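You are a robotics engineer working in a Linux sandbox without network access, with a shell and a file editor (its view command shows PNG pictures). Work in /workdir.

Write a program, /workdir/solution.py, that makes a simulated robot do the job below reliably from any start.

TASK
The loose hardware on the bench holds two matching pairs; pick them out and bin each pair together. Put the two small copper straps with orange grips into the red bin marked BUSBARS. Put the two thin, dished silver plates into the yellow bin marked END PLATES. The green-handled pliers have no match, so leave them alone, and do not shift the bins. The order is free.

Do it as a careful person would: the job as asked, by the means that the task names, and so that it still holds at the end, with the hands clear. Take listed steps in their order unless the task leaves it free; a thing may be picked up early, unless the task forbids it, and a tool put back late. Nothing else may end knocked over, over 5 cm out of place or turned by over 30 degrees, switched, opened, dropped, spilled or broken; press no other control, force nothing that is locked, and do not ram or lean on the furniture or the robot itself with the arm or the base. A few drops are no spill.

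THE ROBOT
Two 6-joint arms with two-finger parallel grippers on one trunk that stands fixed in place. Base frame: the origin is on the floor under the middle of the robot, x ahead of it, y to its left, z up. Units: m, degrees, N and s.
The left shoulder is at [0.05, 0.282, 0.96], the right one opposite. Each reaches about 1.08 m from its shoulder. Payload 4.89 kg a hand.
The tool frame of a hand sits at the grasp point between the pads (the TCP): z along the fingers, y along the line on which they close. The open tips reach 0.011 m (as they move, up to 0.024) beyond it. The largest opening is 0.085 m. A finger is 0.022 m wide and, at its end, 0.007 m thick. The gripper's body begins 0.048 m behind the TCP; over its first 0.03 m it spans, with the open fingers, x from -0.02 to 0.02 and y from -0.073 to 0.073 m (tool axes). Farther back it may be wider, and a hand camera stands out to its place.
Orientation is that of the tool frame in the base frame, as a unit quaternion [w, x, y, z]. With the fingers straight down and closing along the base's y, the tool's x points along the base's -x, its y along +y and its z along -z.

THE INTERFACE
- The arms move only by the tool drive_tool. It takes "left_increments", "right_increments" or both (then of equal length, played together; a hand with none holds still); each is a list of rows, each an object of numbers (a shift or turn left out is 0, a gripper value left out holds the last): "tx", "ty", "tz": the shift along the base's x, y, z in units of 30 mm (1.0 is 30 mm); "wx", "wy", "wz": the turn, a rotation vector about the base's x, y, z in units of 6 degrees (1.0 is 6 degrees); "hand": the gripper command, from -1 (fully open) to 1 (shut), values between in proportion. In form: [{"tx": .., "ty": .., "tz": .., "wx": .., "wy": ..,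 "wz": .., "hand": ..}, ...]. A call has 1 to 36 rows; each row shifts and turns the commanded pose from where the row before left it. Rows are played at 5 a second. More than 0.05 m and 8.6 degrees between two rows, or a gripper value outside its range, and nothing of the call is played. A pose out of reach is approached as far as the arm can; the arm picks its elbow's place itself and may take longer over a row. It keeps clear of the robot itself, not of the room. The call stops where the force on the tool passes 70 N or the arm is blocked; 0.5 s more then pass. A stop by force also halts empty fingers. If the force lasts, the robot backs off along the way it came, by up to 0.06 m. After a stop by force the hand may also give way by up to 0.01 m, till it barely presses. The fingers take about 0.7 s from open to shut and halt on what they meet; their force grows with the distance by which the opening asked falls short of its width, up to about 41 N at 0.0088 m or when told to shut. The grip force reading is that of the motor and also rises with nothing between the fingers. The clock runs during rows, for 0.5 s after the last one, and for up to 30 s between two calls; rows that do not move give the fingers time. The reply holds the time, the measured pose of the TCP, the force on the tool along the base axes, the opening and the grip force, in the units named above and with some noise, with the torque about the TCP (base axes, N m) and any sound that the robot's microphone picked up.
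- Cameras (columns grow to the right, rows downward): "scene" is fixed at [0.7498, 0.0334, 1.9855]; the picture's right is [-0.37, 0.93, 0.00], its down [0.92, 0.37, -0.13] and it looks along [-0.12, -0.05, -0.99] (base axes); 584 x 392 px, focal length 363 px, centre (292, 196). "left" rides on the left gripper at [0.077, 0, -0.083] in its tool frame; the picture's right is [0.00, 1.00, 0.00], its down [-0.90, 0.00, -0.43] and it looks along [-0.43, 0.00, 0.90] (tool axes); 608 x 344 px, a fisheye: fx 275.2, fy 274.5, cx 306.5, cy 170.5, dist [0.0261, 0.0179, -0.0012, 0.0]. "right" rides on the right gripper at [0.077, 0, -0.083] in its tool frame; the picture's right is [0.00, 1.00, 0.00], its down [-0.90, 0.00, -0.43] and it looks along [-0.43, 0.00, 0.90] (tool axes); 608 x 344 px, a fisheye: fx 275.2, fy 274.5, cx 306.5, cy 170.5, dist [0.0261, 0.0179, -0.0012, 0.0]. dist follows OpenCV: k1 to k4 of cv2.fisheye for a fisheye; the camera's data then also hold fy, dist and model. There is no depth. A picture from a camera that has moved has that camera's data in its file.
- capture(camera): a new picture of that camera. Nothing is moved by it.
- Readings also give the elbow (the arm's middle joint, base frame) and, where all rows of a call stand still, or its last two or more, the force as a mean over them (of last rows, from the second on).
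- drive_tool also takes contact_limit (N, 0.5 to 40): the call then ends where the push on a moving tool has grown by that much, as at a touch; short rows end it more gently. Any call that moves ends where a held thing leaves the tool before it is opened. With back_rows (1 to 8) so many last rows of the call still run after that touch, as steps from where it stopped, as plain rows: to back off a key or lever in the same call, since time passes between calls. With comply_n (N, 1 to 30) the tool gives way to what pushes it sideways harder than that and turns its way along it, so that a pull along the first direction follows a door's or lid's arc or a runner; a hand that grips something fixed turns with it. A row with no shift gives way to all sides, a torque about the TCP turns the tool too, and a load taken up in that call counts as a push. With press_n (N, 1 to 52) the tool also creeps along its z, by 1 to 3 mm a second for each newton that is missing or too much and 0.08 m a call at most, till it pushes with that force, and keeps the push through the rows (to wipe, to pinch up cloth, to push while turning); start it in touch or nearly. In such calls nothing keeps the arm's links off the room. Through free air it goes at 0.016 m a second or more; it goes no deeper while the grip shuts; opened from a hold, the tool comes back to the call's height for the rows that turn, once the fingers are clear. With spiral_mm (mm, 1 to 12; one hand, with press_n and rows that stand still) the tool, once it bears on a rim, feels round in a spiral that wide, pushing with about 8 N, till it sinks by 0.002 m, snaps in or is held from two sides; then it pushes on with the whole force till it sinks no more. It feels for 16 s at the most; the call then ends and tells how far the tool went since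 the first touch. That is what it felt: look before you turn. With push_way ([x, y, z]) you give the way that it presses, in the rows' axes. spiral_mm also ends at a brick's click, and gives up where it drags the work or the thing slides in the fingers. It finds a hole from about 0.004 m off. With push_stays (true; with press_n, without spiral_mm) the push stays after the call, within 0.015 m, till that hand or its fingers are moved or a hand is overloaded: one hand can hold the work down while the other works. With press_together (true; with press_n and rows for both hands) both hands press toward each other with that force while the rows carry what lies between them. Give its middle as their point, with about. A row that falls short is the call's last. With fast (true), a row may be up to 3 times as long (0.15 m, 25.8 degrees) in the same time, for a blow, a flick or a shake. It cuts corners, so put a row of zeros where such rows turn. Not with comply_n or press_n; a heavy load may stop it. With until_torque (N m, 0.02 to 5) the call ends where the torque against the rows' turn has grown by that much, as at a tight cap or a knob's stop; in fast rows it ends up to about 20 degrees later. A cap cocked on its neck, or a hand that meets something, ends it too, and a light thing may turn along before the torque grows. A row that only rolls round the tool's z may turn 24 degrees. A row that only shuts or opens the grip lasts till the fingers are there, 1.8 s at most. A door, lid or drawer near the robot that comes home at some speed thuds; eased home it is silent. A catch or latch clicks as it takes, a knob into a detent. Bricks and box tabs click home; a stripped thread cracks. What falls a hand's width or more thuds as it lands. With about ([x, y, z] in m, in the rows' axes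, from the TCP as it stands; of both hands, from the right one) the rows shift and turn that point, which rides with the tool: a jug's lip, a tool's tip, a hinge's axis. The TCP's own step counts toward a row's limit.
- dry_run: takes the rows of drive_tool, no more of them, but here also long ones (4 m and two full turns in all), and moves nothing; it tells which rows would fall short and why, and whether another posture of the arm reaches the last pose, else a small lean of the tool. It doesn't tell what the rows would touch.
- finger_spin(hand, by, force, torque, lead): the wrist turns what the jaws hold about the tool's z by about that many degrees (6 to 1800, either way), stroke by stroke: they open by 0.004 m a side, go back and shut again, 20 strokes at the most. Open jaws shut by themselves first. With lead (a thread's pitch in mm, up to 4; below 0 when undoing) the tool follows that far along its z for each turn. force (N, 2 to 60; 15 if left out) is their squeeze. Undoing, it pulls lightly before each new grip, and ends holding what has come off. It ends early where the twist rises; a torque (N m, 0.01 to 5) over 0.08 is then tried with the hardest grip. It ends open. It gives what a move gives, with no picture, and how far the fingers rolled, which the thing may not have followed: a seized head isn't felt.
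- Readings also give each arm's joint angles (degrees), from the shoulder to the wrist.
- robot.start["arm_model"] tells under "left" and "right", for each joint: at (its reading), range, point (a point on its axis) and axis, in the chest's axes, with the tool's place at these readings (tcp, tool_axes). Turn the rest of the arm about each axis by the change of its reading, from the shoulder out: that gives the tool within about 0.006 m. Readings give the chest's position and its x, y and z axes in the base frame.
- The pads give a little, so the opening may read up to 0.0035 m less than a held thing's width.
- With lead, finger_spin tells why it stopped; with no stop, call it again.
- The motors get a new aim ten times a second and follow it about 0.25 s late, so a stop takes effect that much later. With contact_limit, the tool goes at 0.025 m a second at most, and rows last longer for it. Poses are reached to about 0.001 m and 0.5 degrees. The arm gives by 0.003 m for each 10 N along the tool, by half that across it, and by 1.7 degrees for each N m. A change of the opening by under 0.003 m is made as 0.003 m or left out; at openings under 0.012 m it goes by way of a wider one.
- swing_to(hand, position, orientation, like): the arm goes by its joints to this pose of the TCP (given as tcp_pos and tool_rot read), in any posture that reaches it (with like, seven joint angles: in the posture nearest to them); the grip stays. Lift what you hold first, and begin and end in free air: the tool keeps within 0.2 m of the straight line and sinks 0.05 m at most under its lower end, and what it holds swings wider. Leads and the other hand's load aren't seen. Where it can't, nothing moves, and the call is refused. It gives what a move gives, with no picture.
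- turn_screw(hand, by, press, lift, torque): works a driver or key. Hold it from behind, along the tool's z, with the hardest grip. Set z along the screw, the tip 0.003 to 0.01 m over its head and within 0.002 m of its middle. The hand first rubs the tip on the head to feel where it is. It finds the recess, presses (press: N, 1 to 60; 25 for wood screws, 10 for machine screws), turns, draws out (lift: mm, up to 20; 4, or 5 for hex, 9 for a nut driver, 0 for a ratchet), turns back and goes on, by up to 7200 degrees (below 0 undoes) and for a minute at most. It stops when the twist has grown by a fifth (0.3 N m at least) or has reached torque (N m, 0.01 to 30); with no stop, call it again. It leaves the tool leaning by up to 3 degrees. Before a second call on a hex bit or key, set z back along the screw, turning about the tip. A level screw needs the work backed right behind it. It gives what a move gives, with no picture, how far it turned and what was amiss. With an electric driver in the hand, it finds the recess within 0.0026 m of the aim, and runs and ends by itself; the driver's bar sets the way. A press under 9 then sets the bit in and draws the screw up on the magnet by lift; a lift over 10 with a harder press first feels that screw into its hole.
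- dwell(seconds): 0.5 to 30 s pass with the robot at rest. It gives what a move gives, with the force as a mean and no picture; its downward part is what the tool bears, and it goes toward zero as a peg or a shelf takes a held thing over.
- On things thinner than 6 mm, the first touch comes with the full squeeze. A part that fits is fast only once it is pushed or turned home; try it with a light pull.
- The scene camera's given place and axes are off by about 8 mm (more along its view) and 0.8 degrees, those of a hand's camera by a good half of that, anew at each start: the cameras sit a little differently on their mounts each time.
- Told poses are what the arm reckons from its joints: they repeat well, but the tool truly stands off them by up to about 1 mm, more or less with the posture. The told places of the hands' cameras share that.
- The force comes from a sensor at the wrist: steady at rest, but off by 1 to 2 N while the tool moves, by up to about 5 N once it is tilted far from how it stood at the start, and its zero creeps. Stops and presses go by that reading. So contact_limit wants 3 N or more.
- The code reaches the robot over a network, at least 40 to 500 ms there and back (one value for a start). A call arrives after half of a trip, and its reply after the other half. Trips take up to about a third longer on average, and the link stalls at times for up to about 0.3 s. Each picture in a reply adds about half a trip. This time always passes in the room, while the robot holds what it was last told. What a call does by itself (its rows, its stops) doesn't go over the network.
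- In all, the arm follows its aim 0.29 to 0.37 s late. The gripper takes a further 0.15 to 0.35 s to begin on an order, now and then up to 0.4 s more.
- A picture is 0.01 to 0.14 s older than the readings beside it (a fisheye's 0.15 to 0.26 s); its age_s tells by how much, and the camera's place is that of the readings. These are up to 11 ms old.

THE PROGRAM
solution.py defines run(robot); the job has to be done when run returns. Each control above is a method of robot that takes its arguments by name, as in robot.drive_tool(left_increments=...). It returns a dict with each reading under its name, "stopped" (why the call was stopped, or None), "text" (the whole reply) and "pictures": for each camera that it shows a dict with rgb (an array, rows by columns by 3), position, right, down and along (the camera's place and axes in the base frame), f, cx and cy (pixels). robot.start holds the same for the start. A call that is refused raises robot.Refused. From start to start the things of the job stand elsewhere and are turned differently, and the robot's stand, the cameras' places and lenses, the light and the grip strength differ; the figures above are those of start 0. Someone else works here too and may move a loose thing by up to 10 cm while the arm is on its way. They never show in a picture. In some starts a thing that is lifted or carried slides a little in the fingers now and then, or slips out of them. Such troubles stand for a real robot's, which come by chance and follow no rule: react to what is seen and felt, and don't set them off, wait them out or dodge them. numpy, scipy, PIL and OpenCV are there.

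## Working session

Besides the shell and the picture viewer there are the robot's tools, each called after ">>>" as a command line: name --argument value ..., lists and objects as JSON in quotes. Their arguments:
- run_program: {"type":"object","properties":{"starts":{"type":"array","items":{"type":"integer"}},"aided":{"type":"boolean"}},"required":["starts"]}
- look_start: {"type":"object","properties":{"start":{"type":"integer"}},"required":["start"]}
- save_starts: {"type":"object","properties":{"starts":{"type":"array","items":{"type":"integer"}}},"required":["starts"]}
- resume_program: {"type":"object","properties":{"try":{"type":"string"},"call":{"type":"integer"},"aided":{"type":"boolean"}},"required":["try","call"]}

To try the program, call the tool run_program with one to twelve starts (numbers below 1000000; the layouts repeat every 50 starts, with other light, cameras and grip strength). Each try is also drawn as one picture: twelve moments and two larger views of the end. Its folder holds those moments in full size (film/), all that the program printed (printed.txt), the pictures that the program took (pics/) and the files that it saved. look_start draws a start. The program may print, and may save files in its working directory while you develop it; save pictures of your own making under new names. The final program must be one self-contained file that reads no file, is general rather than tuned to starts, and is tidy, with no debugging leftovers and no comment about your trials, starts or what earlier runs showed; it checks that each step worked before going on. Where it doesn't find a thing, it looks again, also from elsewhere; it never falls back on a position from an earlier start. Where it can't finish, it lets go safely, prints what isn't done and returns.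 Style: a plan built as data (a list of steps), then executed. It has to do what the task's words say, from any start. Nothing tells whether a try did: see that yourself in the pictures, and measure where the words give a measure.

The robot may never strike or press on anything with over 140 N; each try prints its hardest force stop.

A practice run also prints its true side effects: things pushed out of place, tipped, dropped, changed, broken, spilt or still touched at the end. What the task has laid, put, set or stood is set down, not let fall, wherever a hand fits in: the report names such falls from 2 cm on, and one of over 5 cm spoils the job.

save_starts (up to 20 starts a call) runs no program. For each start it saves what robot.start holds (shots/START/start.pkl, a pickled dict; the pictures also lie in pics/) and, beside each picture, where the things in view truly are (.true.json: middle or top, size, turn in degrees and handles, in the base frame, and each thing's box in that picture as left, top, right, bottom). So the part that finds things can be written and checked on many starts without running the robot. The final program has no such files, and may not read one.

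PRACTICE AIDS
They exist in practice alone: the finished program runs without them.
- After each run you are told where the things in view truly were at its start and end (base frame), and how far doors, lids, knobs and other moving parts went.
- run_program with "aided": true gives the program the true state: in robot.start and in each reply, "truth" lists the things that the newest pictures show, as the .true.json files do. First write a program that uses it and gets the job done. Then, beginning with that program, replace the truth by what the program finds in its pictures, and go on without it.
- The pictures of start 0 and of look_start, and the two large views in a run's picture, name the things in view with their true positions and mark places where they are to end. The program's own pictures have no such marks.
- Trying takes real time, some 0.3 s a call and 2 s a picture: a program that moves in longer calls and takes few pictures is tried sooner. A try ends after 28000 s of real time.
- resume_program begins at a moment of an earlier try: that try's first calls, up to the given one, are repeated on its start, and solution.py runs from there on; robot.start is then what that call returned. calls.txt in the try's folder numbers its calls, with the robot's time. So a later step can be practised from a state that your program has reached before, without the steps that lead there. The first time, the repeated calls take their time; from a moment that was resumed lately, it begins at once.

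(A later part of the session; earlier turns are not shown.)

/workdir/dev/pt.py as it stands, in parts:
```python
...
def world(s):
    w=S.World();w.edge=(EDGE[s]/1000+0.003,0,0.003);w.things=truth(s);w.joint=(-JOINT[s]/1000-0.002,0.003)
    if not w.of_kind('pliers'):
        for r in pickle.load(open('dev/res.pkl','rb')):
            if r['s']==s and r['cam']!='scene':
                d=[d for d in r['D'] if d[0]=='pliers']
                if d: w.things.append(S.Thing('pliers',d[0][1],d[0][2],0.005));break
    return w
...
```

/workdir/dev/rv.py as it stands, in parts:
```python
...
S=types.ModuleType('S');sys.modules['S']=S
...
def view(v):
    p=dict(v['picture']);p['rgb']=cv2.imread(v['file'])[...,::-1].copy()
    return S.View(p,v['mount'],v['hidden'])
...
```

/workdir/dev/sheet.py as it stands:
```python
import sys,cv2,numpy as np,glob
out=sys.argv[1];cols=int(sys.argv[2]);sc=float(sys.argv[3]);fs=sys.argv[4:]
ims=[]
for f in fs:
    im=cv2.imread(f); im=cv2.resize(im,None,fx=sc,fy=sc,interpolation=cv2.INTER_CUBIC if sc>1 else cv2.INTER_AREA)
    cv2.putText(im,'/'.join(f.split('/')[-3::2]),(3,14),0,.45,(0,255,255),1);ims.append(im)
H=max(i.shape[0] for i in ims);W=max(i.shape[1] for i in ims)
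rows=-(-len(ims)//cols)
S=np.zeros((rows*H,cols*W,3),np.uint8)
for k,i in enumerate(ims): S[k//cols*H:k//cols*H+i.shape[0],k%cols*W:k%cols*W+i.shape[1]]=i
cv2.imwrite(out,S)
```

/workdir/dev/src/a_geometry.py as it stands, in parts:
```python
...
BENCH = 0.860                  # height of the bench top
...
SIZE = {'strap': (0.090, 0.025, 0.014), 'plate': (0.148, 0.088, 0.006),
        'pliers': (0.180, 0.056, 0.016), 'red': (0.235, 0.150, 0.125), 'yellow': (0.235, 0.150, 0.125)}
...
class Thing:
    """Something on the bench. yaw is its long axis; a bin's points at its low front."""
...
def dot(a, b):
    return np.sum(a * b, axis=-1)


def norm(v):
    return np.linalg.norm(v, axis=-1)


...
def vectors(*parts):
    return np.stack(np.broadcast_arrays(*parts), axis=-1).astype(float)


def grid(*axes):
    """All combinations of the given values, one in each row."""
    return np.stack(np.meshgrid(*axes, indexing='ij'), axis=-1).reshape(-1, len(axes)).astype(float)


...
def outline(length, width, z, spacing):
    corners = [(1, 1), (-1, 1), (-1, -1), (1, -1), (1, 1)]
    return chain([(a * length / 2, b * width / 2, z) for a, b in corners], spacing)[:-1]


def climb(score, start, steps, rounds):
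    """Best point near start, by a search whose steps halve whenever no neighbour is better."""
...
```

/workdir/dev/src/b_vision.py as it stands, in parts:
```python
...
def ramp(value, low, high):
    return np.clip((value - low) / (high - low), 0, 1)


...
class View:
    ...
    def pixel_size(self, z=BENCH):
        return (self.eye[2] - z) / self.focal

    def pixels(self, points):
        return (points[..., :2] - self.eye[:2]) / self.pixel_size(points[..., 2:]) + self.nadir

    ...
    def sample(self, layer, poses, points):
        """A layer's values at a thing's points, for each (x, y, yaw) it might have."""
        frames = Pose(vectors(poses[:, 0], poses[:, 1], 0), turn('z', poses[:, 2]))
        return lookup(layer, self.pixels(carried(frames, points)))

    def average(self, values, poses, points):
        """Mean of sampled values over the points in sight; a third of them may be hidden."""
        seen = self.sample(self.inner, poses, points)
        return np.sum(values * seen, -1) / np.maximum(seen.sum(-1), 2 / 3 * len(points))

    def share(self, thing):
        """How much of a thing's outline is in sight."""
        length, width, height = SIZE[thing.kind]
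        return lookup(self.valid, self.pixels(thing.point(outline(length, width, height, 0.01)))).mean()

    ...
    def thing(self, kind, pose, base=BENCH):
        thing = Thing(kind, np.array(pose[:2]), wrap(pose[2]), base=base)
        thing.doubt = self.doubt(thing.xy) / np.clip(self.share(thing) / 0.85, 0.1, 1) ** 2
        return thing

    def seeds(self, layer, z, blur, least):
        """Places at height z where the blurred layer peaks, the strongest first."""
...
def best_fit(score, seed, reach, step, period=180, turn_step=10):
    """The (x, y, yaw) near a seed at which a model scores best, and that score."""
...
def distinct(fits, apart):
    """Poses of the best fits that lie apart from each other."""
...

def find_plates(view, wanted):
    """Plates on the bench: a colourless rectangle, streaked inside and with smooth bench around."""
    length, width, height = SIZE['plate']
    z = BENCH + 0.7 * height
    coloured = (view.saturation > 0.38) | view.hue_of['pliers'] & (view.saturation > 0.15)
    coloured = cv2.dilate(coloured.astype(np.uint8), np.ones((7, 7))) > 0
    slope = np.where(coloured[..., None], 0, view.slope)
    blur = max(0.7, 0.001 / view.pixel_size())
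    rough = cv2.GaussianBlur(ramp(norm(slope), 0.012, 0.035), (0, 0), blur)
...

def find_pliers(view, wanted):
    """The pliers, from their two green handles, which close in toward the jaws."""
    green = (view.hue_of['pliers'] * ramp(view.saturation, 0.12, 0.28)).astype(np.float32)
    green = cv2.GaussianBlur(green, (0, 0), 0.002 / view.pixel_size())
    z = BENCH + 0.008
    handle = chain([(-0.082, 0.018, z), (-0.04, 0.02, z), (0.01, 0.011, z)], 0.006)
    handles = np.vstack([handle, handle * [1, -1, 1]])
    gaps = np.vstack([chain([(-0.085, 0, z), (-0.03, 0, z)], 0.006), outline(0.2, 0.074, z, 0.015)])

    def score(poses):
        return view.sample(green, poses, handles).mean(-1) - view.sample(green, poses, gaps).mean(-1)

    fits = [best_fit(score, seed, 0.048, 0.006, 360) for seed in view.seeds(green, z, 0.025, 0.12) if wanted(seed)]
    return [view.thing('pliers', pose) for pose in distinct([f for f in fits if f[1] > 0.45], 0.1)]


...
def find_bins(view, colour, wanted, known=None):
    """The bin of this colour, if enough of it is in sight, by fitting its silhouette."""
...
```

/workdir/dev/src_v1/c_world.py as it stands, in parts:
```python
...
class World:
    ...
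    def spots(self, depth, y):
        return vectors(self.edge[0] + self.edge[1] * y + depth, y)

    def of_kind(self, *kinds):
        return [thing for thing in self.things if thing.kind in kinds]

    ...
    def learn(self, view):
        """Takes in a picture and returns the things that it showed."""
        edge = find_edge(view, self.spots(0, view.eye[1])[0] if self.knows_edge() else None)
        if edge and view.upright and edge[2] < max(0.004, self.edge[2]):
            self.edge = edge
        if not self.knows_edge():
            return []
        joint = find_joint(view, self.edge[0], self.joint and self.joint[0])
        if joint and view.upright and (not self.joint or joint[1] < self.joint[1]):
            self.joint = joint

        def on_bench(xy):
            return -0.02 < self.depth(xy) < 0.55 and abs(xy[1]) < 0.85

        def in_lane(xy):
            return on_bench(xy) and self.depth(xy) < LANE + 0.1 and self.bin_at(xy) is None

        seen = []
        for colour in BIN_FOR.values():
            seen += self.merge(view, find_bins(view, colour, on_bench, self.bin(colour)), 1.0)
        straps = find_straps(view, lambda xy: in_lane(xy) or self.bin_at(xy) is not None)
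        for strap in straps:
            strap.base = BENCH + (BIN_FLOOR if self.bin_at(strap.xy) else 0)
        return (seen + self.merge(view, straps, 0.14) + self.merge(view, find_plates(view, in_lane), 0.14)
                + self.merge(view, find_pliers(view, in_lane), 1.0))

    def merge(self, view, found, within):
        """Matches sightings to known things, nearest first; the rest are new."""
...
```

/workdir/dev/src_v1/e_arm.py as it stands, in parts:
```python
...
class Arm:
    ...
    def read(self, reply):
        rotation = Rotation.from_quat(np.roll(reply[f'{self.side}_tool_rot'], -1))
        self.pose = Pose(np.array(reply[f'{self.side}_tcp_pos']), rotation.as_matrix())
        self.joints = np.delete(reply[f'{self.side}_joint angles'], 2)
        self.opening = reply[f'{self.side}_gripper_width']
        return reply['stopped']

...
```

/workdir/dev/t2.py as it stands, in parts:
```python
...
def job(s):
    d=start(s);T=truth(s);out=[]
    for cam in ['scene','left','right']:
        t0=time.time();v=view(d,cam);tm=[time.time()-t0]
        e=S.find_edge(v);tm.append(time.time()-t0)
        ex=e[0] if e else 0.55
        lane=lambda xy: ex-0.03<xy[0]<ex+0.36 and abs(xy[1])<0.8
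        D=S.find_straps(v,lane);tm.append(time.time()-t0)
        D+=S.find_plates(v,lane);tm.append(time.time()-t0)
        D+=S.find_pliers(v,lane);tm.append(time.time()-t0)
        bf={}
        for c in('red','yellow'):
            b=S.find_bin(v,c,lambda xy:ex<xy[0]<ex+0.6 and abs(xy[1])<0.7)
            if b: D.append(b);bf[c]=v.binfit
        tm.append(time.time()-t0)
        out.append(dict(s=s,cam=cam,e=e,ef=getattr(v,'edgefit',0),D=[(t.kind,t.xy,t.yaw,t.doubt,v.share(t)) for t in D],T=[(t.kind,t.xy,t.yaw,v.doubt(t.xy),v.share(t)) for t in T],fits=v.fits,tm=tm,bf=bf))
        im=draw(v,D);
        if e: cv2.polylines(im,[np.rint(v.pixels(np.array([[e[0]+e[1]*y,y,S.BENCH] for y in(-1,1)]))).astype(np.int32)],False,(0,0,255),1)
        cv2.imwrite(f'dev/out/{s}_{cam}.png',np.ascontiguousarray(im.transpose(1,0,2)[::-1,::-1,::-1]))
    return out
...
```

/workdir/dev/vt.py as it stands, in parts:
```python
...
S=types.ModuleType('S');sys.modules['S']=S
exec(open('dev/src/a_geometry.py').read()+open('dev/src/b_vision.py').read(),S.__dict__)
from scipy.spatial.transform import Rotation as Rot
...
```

```bash
cd /workdir && export OMP_NUM_THREADS=1 && python - <<'EOF'
p='dev/src/b_vision.py';s=open(p).read()
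a=s.index('def find_plates');b=s.index('def find_pliers')
s=s[:a]+'''def find_plates(view, wanted, edge, known=()):
    """Plates on the bench: a colourless rectangle, streaked inside and with smooth bench around."""
    length, width, height = SIZE['plate']
    z = BENCH + 0.7 * height
    coloured = (view.saturation > 0.38) | view.hue_of['pliers'] & (view.saturation > 0.15)
    coloured = cv2.dilate(coloured.astype(np.uint8), np.ones((7, 7))) > 0
    slope = np.where(coloured[..., None], 0, view.slope)
    rough = cv2.GaussianBlur(ramp(norm(slope), 0.012, 0.035), (0, 0), max(0.7, 0.001 / view.pixel_size()))
    on_top = view.inner & (np.arange(len(rough)) > view.pixels(np.array([edge + 0.008, 0, BENCH]))[0])
    inner = grid(np.linspace(-0.066, 0.066, 10), np.linspace(-0.036, 0.036, 7), [z])
    ring = np.vstack([outline(length + 2 * gap, width + 2 * gap, z, 0.012)
                      for gap in (0.002 + 2.5 * view.pixel_size(), 0.008 + 2.5 * view.pixel_size())])
    along, across = np.linspace(-0.46, 0.46, 12) * length, np.linspace(-0.44, 0.44, 12) * width
    sides = np.vstack([grid([-length / 2, length / 2], across, [z]),
                       grid([-width / 2, width / 2], along, [z])[:, [1, 0, 2]]])
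    facing = np.repeat([0, 90], len(sides) // 2)

    def average(values, poses, points, where):
        seen = view.sample(where, poses, points)
        return np.sum(values * seen, -1) / np.maximum(seen.sum(-1), 2 / 3 * len(points))

    def streaks(poses):
        return (average(view.sample(rough, poses, inner), poses, inner, on_top)
                - average(view.sample(rough, poses, ring), poses, ring, on_top))

    def score(poses):
        normal = np.radians(poses[:, 2:] + facing)
        rise = np.abs(dot(view.sample(slope, poses, sides), vectors(np.cos(normal), np.sin(normal))))
        return streaks(poses) + average(np.tanh(rise / 0.05), poses, sides, view.inner)

    def refined(start, bonus):
        near = start + grid(*[np.linspace(-0.008, 0.008, 9)] * 2, np.linspace(-6, 6, 7))
        pose, value = climb(score, near[np.argmax(score(near))], [0.001, 0.001, 1], 3)
        return pose, value + bonus - 0.5 * (1 - view.share(Thing('plate', pose[:2], pose[2])))

    fits = [refined(best_fit(streaks, seed, 0.03, 0.006)[0], 0)
            for seed in view.seeds(rough * on_top, z, 0.025, 0.22) if wanted(seed)]
    fits += [refined([*plate.xy, plate.yaw], 0.1) for plate in known if view.share(plate) > 0.4]
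    view.fits = fits
    return [view.thing('plate', pose) for pose in distinct([f for f in fits if f[1] > 0.9], 0.075)]


'''+s[b:]
a=s.index('    def average(self');b=s.index('    def share(self')
s=s[:a]+s[b:]
open(p,'w').write(s)
p='dev/src/c_world.py';s=open(p).read()
s=s.replace("""        return (seen + self.merge(view, straps, 0.14) + self.merge(view, find_plates(view, in_lane), 0.14)
""","""        plates = find_plates(view, in_lane, self.spots(0, view.eye[1])[0],
                             [plate for plate in self.of_kind('plate') if in_lane(plate.xy)])
        return (seen + self.merge(view, straps, 0.14) + self.merge(view, plates, 0.14)
""")
open(p,'w').write(s)
p='dev/t2.py';s=open(p).read()
s=s.replace("S.find_plates(v,lane)","S.find_plates(v,lane,ex)").replace("""            b=S.find_bin(v,c,lambda xy:ex<xy[0]<ex+0.6 and abs(xy[1])<0.7)
            if b: D.append(b);bf[c]=v.binfit""","""            D+=S.find_bins(v,c,lambda xy:ex<xy[0]<ex+0.6 and abs(xy[1])<0.7)""")
open(p,'w').write(s)
EOF
cp dev/res.pkl dev/res_old.pkl; sed -i "s#dev/res.pkl#dev/res_old.pkl#" dev/pt.py
python dev/rv.py 019 0:27 | grep plate; python dev/rv.py 019 15,22,17,16,14,21 | cut -c1-400;  python dev/t2.py && python dev/t3.py | cut -c1-200 | head -70
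```

```text
 0 [7] survey scene h1.13 e0.581/0.007 red(e-10,-9,0 d17.9) yellow(e-12,-7,0 d18.0) strap(e-11,-6,2 d18.0) strap(e-8,-7,-2 d18.2) plate(e-10,-6,-0 d17.8) plate(e-11,-5,-0 d18.4) pliers(0.716,0.433,0 FALSE d18.6) t1.6
 1 [12] inspect right h0.42 e0.581/0.007 red(e4,-2,0 d3.9) yellow(e1,-1,0 d3.9) strap(e6,0,-12 d5.1) plate(e3,2,-0 d7.6) plate(e-6,2,2 d6.8) t0.9
 3 [25] pick left h0.24 e0.593/0.000 strap(e2,-1,-2 d2.4) plate(e2,-1,0 d3.7) t0.3
 5 [36] pick left h0.24 e0.594/0.005 strap(e2,-0,0 d2.4) plate(e-5,1,0 d5.9) plate(e2,-6,-4 d4.7) t0.4
 6 [40] pick left h0.14 e0.592/0.000 strap(e1,0,1 d3.1) plate(e-6,2,3 d6.1) t0.2
12 [88] inspect right h0.25 e0.592/0.000 strap(e4,0,1 d2.7) strap(e-3,2,-5 d4.9) plate(e2,0,0 d8.0) pliers(e5,7,0 d24.2) t0.7
13 [96] slide left h0.31 e0.590/0.003 plate(e-1,3,-0 d3.0) t0.2
14 [101] slide left h0.24 e0.590/0.000 plate(e-1,2,-0 d2.6) t0.2
15 [105] slide left h0.14 e0.591/0.000 plate(e-1,1,0 d3.2) t0.2
16 [113] slide left h0.24 e0.590/0.008 plate(e-1,1,-0 d2.6) t0.2
17 [122] pinch right h0.13 e0.590/0.001 plate(e6,-6,-1 d4.1) t0.2
20 [158] slide right h0.50 e0.592/0.003 yellow(e1,-3,1 d7.8) strap(e2,-2,-4 d11.5) plate(e-2,-1,0 d4.5) pliers(0.722,0.434,-1 FALSE d9.3) t0.6
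21 [163] slide right h0.24 e0.592/0.003 plate(e0,-2,-0 d2.6) t0.2
22 [167] slide right h0.13 e0.592/0.003 plate(e-2,-1,-0 d2.9) t0.1
15 [105] slide left h0.14 e0.591/0.000 plate(e-1,1,0 d3.2) t0.2 [(array([ 0.694,  0.089, 10.875]), np.float64(1.181548386444171)), (array([   0.694,    0.087, -168.75 ]), np.float64(1.2728718802721386))]
22 [167] slide right h0.13 e0.592/0.003 plate(e-2,-1,-0 d2.9) t0.2 [(array([ 0.752, -0.322, 77.   ]), np.float64(1.0655277800600442)), (array([   0.752,   -0.322, -103.5  ]), np.float64(1.1528006332660408))]
17 [122] pinch right h0.13 e0.590/0.001 plate(e6,-6,-1 d4.1) t0.2 [(array([0.635, 0.056, 8.875]), np.float64(1.1709776753758707)), (array([   0.635,    0.056, -171.   ]), np.float64(1.278233177160828))]
16 [113] slide left h0.24 e0.590/0.008 plate(e-1,1,-0 d2.6) t0.2 [(array([0.628, 0.063, 9.75 ]), np.float64(1.4829128282511523)), (array([   0.628,    0.063, -170.255]), np.float64(1.5794252173169276))]
14 [101] slide left h0.24 e0.590/0.000 plate(e-1,2,-0 d2.6) t0.2 [(array([ 0.694,  0.087, 10.875]), np.float64(1.4953969743983757)), (array([   0.694,    0.088, -169.25 ]), np.float64(1.588383828266767))]
21 [163] slide right h0.24 e0.592/0.003 plate(e0,-2,-0 d2.6) t0.3 [(array([ 0.754, -0.322, 76.5  ]), np.float64(1.345565776770676)), (array([   0.754,   -0.323, -103.5  ]), np.float64(1.4450197978979147))]
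times [0.37 0.09 0.05 0.45 0.08 0.21]
MISS 0 left plate [ 0.75 -0.32] doubt 0.0095 share 1.00 [array([0.72])]
BAD 1 scene yellow [-8.6   8.05] da -180.0 doubt 0.0177 share 1.00
BAD 2 scene red [ 17.45 -14.03] da 179.5 doubt 0.0179 share 1.00
FALSE 5 scene plate [0.87 0.72] doubt 0.0211 share 0.98 [array([1.01])]
BAD 6 scene strap [-18.51  -5.44] da 7.9 doubt 0.0183 share 1.00
FALSE 7 scene plate [ 0.92 -0.58] doubt 0.0185 share 0.83 [array([0.91])]
MISS 8 left plate [0.63 0.19] doubt 0.0057 share 1.00 []
FALSE 8 left plate [0.57 0.19] doubt 0.0052 share 1.00 [array([1.13])]
FALSE 10 scene plate [0.91 0.74] doubt 0.0204 share 1.00 [array([1.12])]
FALSE 11 scene plate [0.86 0.75] doubt 0.0213 share 1.00 [array([1.07])]
MISS 11 left plate [ 0.75 -0.22] doubt 0.0100 share 1.00 [array([0.75])]
MISS 11 right plate [0.68 0.42] doubt 0.0079 share 1.00 [array([0.84])]
FALSE 12 scene plate [0.81 0.68] doubt 0.0209 share 1.00 [array([1.06])]
FALSE 12 scene plate [0.81 0.8 ] doubt 0.0219 share 1.00 [array([0.97])]
FALSE 13 scene plate [0.87 0.7 ] doubt 0.0205 share 1.00 [array([1.09])]
BAD 13 left plate [-25.79  -1.75] da -0.1 doubt 0.0053 share 1.00
FALSE 15 scene plate [0.85 0.74] doubt 0.0206 share 1.00 [array([0.97])]
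FALSE 17 scene plate [0.93 0.7 ] doubt 0.0204 share 1.00 [array([0.95])]
BAD 17 left plate [-18.    10.69] da -0.9 doubt 0.0077 share 1.00
MISS 18 left plate [ 0.76 -0.4 ] doubt 0.0104 share 1.00 [array([0.67])]
FALSE 19 scene plate [ 0.95 -0.57] doubt 0.0185 share 1.00 [array([1.09])]
FALSE 19 scene plate [0.94 0.7 ] doubt 0.0221 share 1.00 [array([1.04])]
BAD 50 right strap [-1.04 -0.71] da -6.2 doubt 0.0044 share 1.00
MISS 50 right plate [ 0.75 -0.32] doubt 0.0053 share 1.00 [array([0.9]), array([0.88])]
FALSE 51 scene plate [ 0.92 -0.55] doubt 0.0271 share 0.69 [array([0.91])]
FALSE 52 scene plate [0.88 0.68] doubt 0.0203 share 1.00 [array([0.92])]
BAD 52 left plate [-17.83  32.76] da 88.5 doubt 0.0042 share 1.00
BAD 53 left plate [-9.14 -6.13] da -4.5 doubt 0.0049 share 1.00
BAD 53 right strap [-7.65 -5.  ] da -1.1 doubt 0.0041 share 1.00
BAD 53 right plate [ -4.56 -11.57] da 0.1 doubt 0.0050 share 0.98
BAD 54 scene strap [-0.19  3.13] da -7.0 doubt 0.0179 share 1.00
FALSE 54 scene plate [0.93 0.66] doubt 0.0206 share 1.00 [array([1.04])]
FALSE 54 scene plate [0.95 0.78] doubt 0.0216 share 1.00 [array([1.01])]
BAD 54 left strap [-1.12  1.47] da -7.6 doubt 0.0069 share 1.00
FALSE 58 scene plate [0.86 0.68] doubt 0.0218 share 1.00 [array([0.96])]
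MISS 58 left plate [ 0.68 -0.29] doubt 0.0086 share 1.00 [array([0.55])]
FALSE 59 scene plate [0.92 0.73] doubt 0.0205 share 1.00 [array([0.96])]
FALSE 60 scene plate [ 0.92 -0.62] doubt 0.0212 share 1.00 [array([0.92])]
FALSE 61 scene plate [0.85 0.73] doubt 0.0198 share 1.00 [array([1.08]), array([1.08])]
BAD 63 left plate [-20.65   5.61] da -0.2 doubt 0.0046 share 1.00
MISS 63 left plate [ 0.62 -0.24] doubt 0.0078 share 1.00 []
FALSE 64 scene plate [0.89 0.77] doubt 0.0209 share 1.00 [array([1.14])]
FALSE 64 scene plate [0.85 0.65] doubt 0.0200 share 1.00 [array([0.97])]
BAD 66 right plate [ -6.44 -13.53] da -2.0 doubt 0.0055 share 1.00
FALSE 67 scene plate [0.91 0.73] doubt 0.0224 share 1.00 [array([1.])]
FALSE 68 scene plate [0.91 0.67] doubt 0.0202 share 1.00 [array([1.07])]
FALSE 100 scene plate [ 0.9  -0.65] doubt 0.0222 share 1.00 [array([0.96])]
BAD 102 scene plate [-17.11  40.36] da -89.6 doubt 0.0179 share 1.00
BAD 102 scene yellow [-1.01 -4.75] da -180.0 doubt 0.0178 share 1.00
BAD 102 left plate [-23.39   6.78] da 0.4 doubt 0.0043 share 1.00
BAD 102 right plate [-21.11   4.48] da 0.1 doubt 0.0054 share 1.00
BAD 102 right plate [-21.76  -2.3 ] da -1.0 doubt 0.0044 share 1.00
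BAD 103 left strap [-0.41  0.22] da 7.0 doubt 0.0076 share 1.00
MISS 103 left plate [ 0.64 -0.53] doubt 0.0097 share 0.98 [array([0.78])]
MISS 104 left plate [ 0.67 -0.3 ] doubt 0.0086 share 1.00 []
FALSE 108 scene plate [0.87 0.68] doubt 0.0199 share 1.00 [array([0.96])]
MISS 108 left plate [0.63 0.19] doubt 0.0056 share 1.00 [array([0.81])]
MISS 108 right plate [0.63 0.19] doubt 0.0062 share 1.00 [array([0.73])]
FALSE 109 scene plate [ 0.91 -0.61] doubt 0.0209 share 1.00 [array([0.97])]
BAD 109 left strap [-3.17 -1.54] da -6.1 doubt 0.0050 share 1.00
FALSE 110 scene plate [0.91 0.72] doubt 0.0216 share 1.00 [array([0.93])]
FALSE 111 scene plate [0.85 0.72] doubt 0.0190 share 0.92 [array([0.96])]
MISS 111 left plate [ 0.75 -0.22] doubt 0.0092 share 1.00 [array([0.85])]
FALSE 112 scene plate [0.8  0.73] doubt 0.0228 share 1.00 [array([1.02])]
BAD 112 left strap [ 2.15 -0.3 ] da 8.1 doubt 0.0039 share 1.00
MISS 113 left plate [ 0.62 -0.24] doubt 0.0069 share 0.92 []
MISS 115 left plate [ 0.74 -0.22] doubt 0.0084 share 1.00 [array([0.61])]
BAD 115 right strap [-5.14 -9.75] da 6.4 doubt 0.0100 share 1.00
FALSE 117 scene plate [0.9 0.7] doubt 0.0201 share 1.00 [array([0.93])]
```

```bash
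cd /workdir && export OMP_NUM_THREADS=1 && sed 's#dev/res.pkl#dev/res_old.pkl#' dev/t3.py > dev/t3o.py && python dev/t3o.py | grep -E "plate" | cut -c1-160 | head -50; python dev/sheet.py dev/z.png 3 0.63 dev/out/{13_left,102_left,102_right,63_left,52_left,8_left}.png
```

```text
FALSE 0 scene plate [0.7  0.42] doubt 0.0186 share 1.00 [array([0.95, 0.58, 0.37])]
MISS 0 left plate [ 0.75 -0.32] doubt 0.0095 share 1.00 [array([0.65, 0.5 , 0.15])]
FALSE 0 right plate [0.7  0.44] doubt 0.0103 share 0.83 [array([0.92, 0.67, 0.25])]
FALSE 1 scene plate [0.64 0.36] doubt 0.0192 share 1.00 [array([0.98, 0.64, 0.34])]
FALSE 1 right plate [0.66 0.34] doubt 0.0091 share 1.00 [array([0.96, 0.67, 0.29])]
FALSE 2 right plate [0.65 0.47] doubt 0.0095 share 1.00 [array([1.01, 0.66, 0.35])]
FALSE 3 scene plate [0.62 0.27] doubt 0.0183 share 0.83 [array([0.86, 0.59, 0.27])]
FALSE 3 right plate [0.61 0.26] doubt 0.0087 share 1.00 [array([0.92, 0.57, 0.35]), array([0.93, 0.61, 0.32])]
FALSE 4 scene plate [0.71 0.4 ] doubt 0.0202 share 1.00 [array([0.91, 0.6 , 0.31]), array([0.92, 0.58, 0.34])]
FALSE 4 right plate [0.71 0.41] doubt 0.0101 share 0.88 [array([0.93, 0.6 , 0.33])]
FALSE 5 scene plate [0.87 0.72] doubt 0.0211 share 1.00 [array([1.01, 0.54, 0.47])]
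FALSE 5 scene plate [0.66 0.38] doubt 0.0190 share 1.00 [array([1.  , 0.65, 0.36])]
FALSE 5 right plate [0.65 0.36] doubt 0.0088 share 1.00 [array([0.94, 0.62, 0.33])]
FALSE 6 left plate [0.61 0.45] doubt 0.0054 share 1.00 [array([0.87, 0.5 , 0.37])]
FALSE 6 right plate [0.61 0.46] doubt 0.0090 share 1.00 [array([0.88, 0.51, 0.37])]
FALSE 7 scene plate [0.65 0.28] doubt 0.0200 share 1.00 [array([1.03, 0.69, 0.34])]
FALSE 7 scene plate [ 0.9  -0.58] doubt 0.0178 share 1.00 [array([0.86, 0.47, 0.4 ])]
FALSE 7 right plate [0.65 0.28] doubt 0.0092 share 1.00 [array([0.93, 0.62, 0.31]), array([0.93, 0.62, 0.31])]
FALSE 8 scene plate [0.65 0.49] doubt 0.0186 share 1.00 [array([0.88, 0.57, 0.31])]
FALSE 9 scene plate [0.7  0.41] doubt 0.0181 share 1.00 [array([0.86, 0.58, 0.27])]
FALSE 9 right plate [0.71 0.42] doubt 0.0095 share 1.00 [array([0.94, 0.67, 0.27]), array([0.94, 0.64, 0.3 ])]
FALSE 10 scene plate [0.91 0.74] doubt 0.0204 share 1.00 [array([1.11, 0.52, 0.59])]
FALSE 10 scene plate [0.7  0.52] doubt 0.0190 share 1.00 [array([1.  , 0.66, 0.35])]
FALSE 11 scene plate [0.86 0.75] doubt 0.0213 share 1.00 [array([1.02, 0.56, 0.46])]
MISS 11 left plate [ 0.75 -0.22] doubt 0.0100 share 1.00 [array([0.75, 0.55, 0.21])]
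MISS 11 right plate [0.68 0.42] doubt 0.0079 share 1.00 [array([0.65, 0.4 , 0.25])]
FALSE 12 scene plate [0.81 0.68] doubt 0.0208 share 1.00 [array([1.07, 0.6 , 0.47])]
FALSE 12 scene plate [0.61 0.45] doubt 0.0193 share 1.00 [array([1.02, 0.69, 0.33])]
FALSE 12 right plate [0.6  0.48] doubt 0.0100 share 1.00 [array([1.  , 0.67, 0.33])]
FALSE 13 scene plate [0.88 0.71] doubt 0.0206 share 1.00 [array([1.09, 0.53, 0.56])]
FALSE 13 scene plate [0.65 0.34] doubt 0.0183 share 1.00 [array([0.99, 0.67, 0.33])]
BAD 13 left plate [ -9.15 -10.52] da 0.9 doubt 0.0054 share 1.00
FALSE 13 right plate [0.66 0.34] doubt 0.0088 share 1.00 [array([0.98, 0.62, 0.37])]
FALSE 14 scene plate [0.66 0.43] doubt 0.0178 share 1.00 [array([0.92, 0.63, 0.29])]
FALSE 14 right plate [0.66 0.43] doubt 0.0093 share 1.00 [array([0.9 , 0.58, 0.32]), array([0.9 , 0.58, 0.33])]
FALSE 15 scene plate [0.87 0.75] doubt 0.0206 share 1.00 [array([1.07, 0.61, 0.46])]
FALSE 15 scene plate [0.66 0.53] doubt 0.0197 share 1.00 [array([0.95, 0.63, 0.32])]
FALSE 15 right plate [0.66 0.53] doubt 0.0097 share 1.00 [array([1.  , 0.67, 0.33]), array([1. , 0.7, 0.3])]
FALSE 16 scene plate [0.64 0.18] doubt 0.0209 share 1.00 [array([1.15, 0.7 , 0.45])]
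FALSE 17 scene plate [0.73 0.37] doubt 0.0181 share 1.00 [array([0.95, 0.64, 0.3 ])]
FALSE 17 scene plate [0.93 0.7 ] doubt 0.0204 share 1.00 [array([0.93, 0.52, 0.41])]
BAD 17 left plate [-12.97  12.62] da 0.0 doubt 0.0078 share 1.00
FALSE 18 scene plate [0.7  0.31] doubt 0.0196 share 1.00 [array([0.95, 0.49, 0.46])]
FALSE 18 scene plate [ 0.93 -0.56] doubt 0.0180 share 1.00 [array([0.93, 0.52, 0.41])]
FALSE 18 scene plate [0.9  0.74] doubt 0.0228 share 1.00 [array([0.86, 0.44, 0.42])]
MISS 18 left plate [ 0.76 -0.4 ] doubt 0.0104 share 1.00 [array([0.67, 0.49, 0.19])]
FALSE 19 scene plate [ 0.95 -0.57] doubt 0.0185 share 1.00 [array([1.1 , 0.66, 0.44])]
FALSE 19 scene plate [0.72 0.36] doubt 0.0194 share 1.00 [array([1.03, 0.67, 0.36])]
FALSE 19 scene plate [0.93 0.71] doubt 0.0221 share 1.00 [array([1.  , 0.54, 0.47])]
BAD 19 left plate [-14.6   -0.43] da 1.5 doubt 0.0064 share 1.00
```

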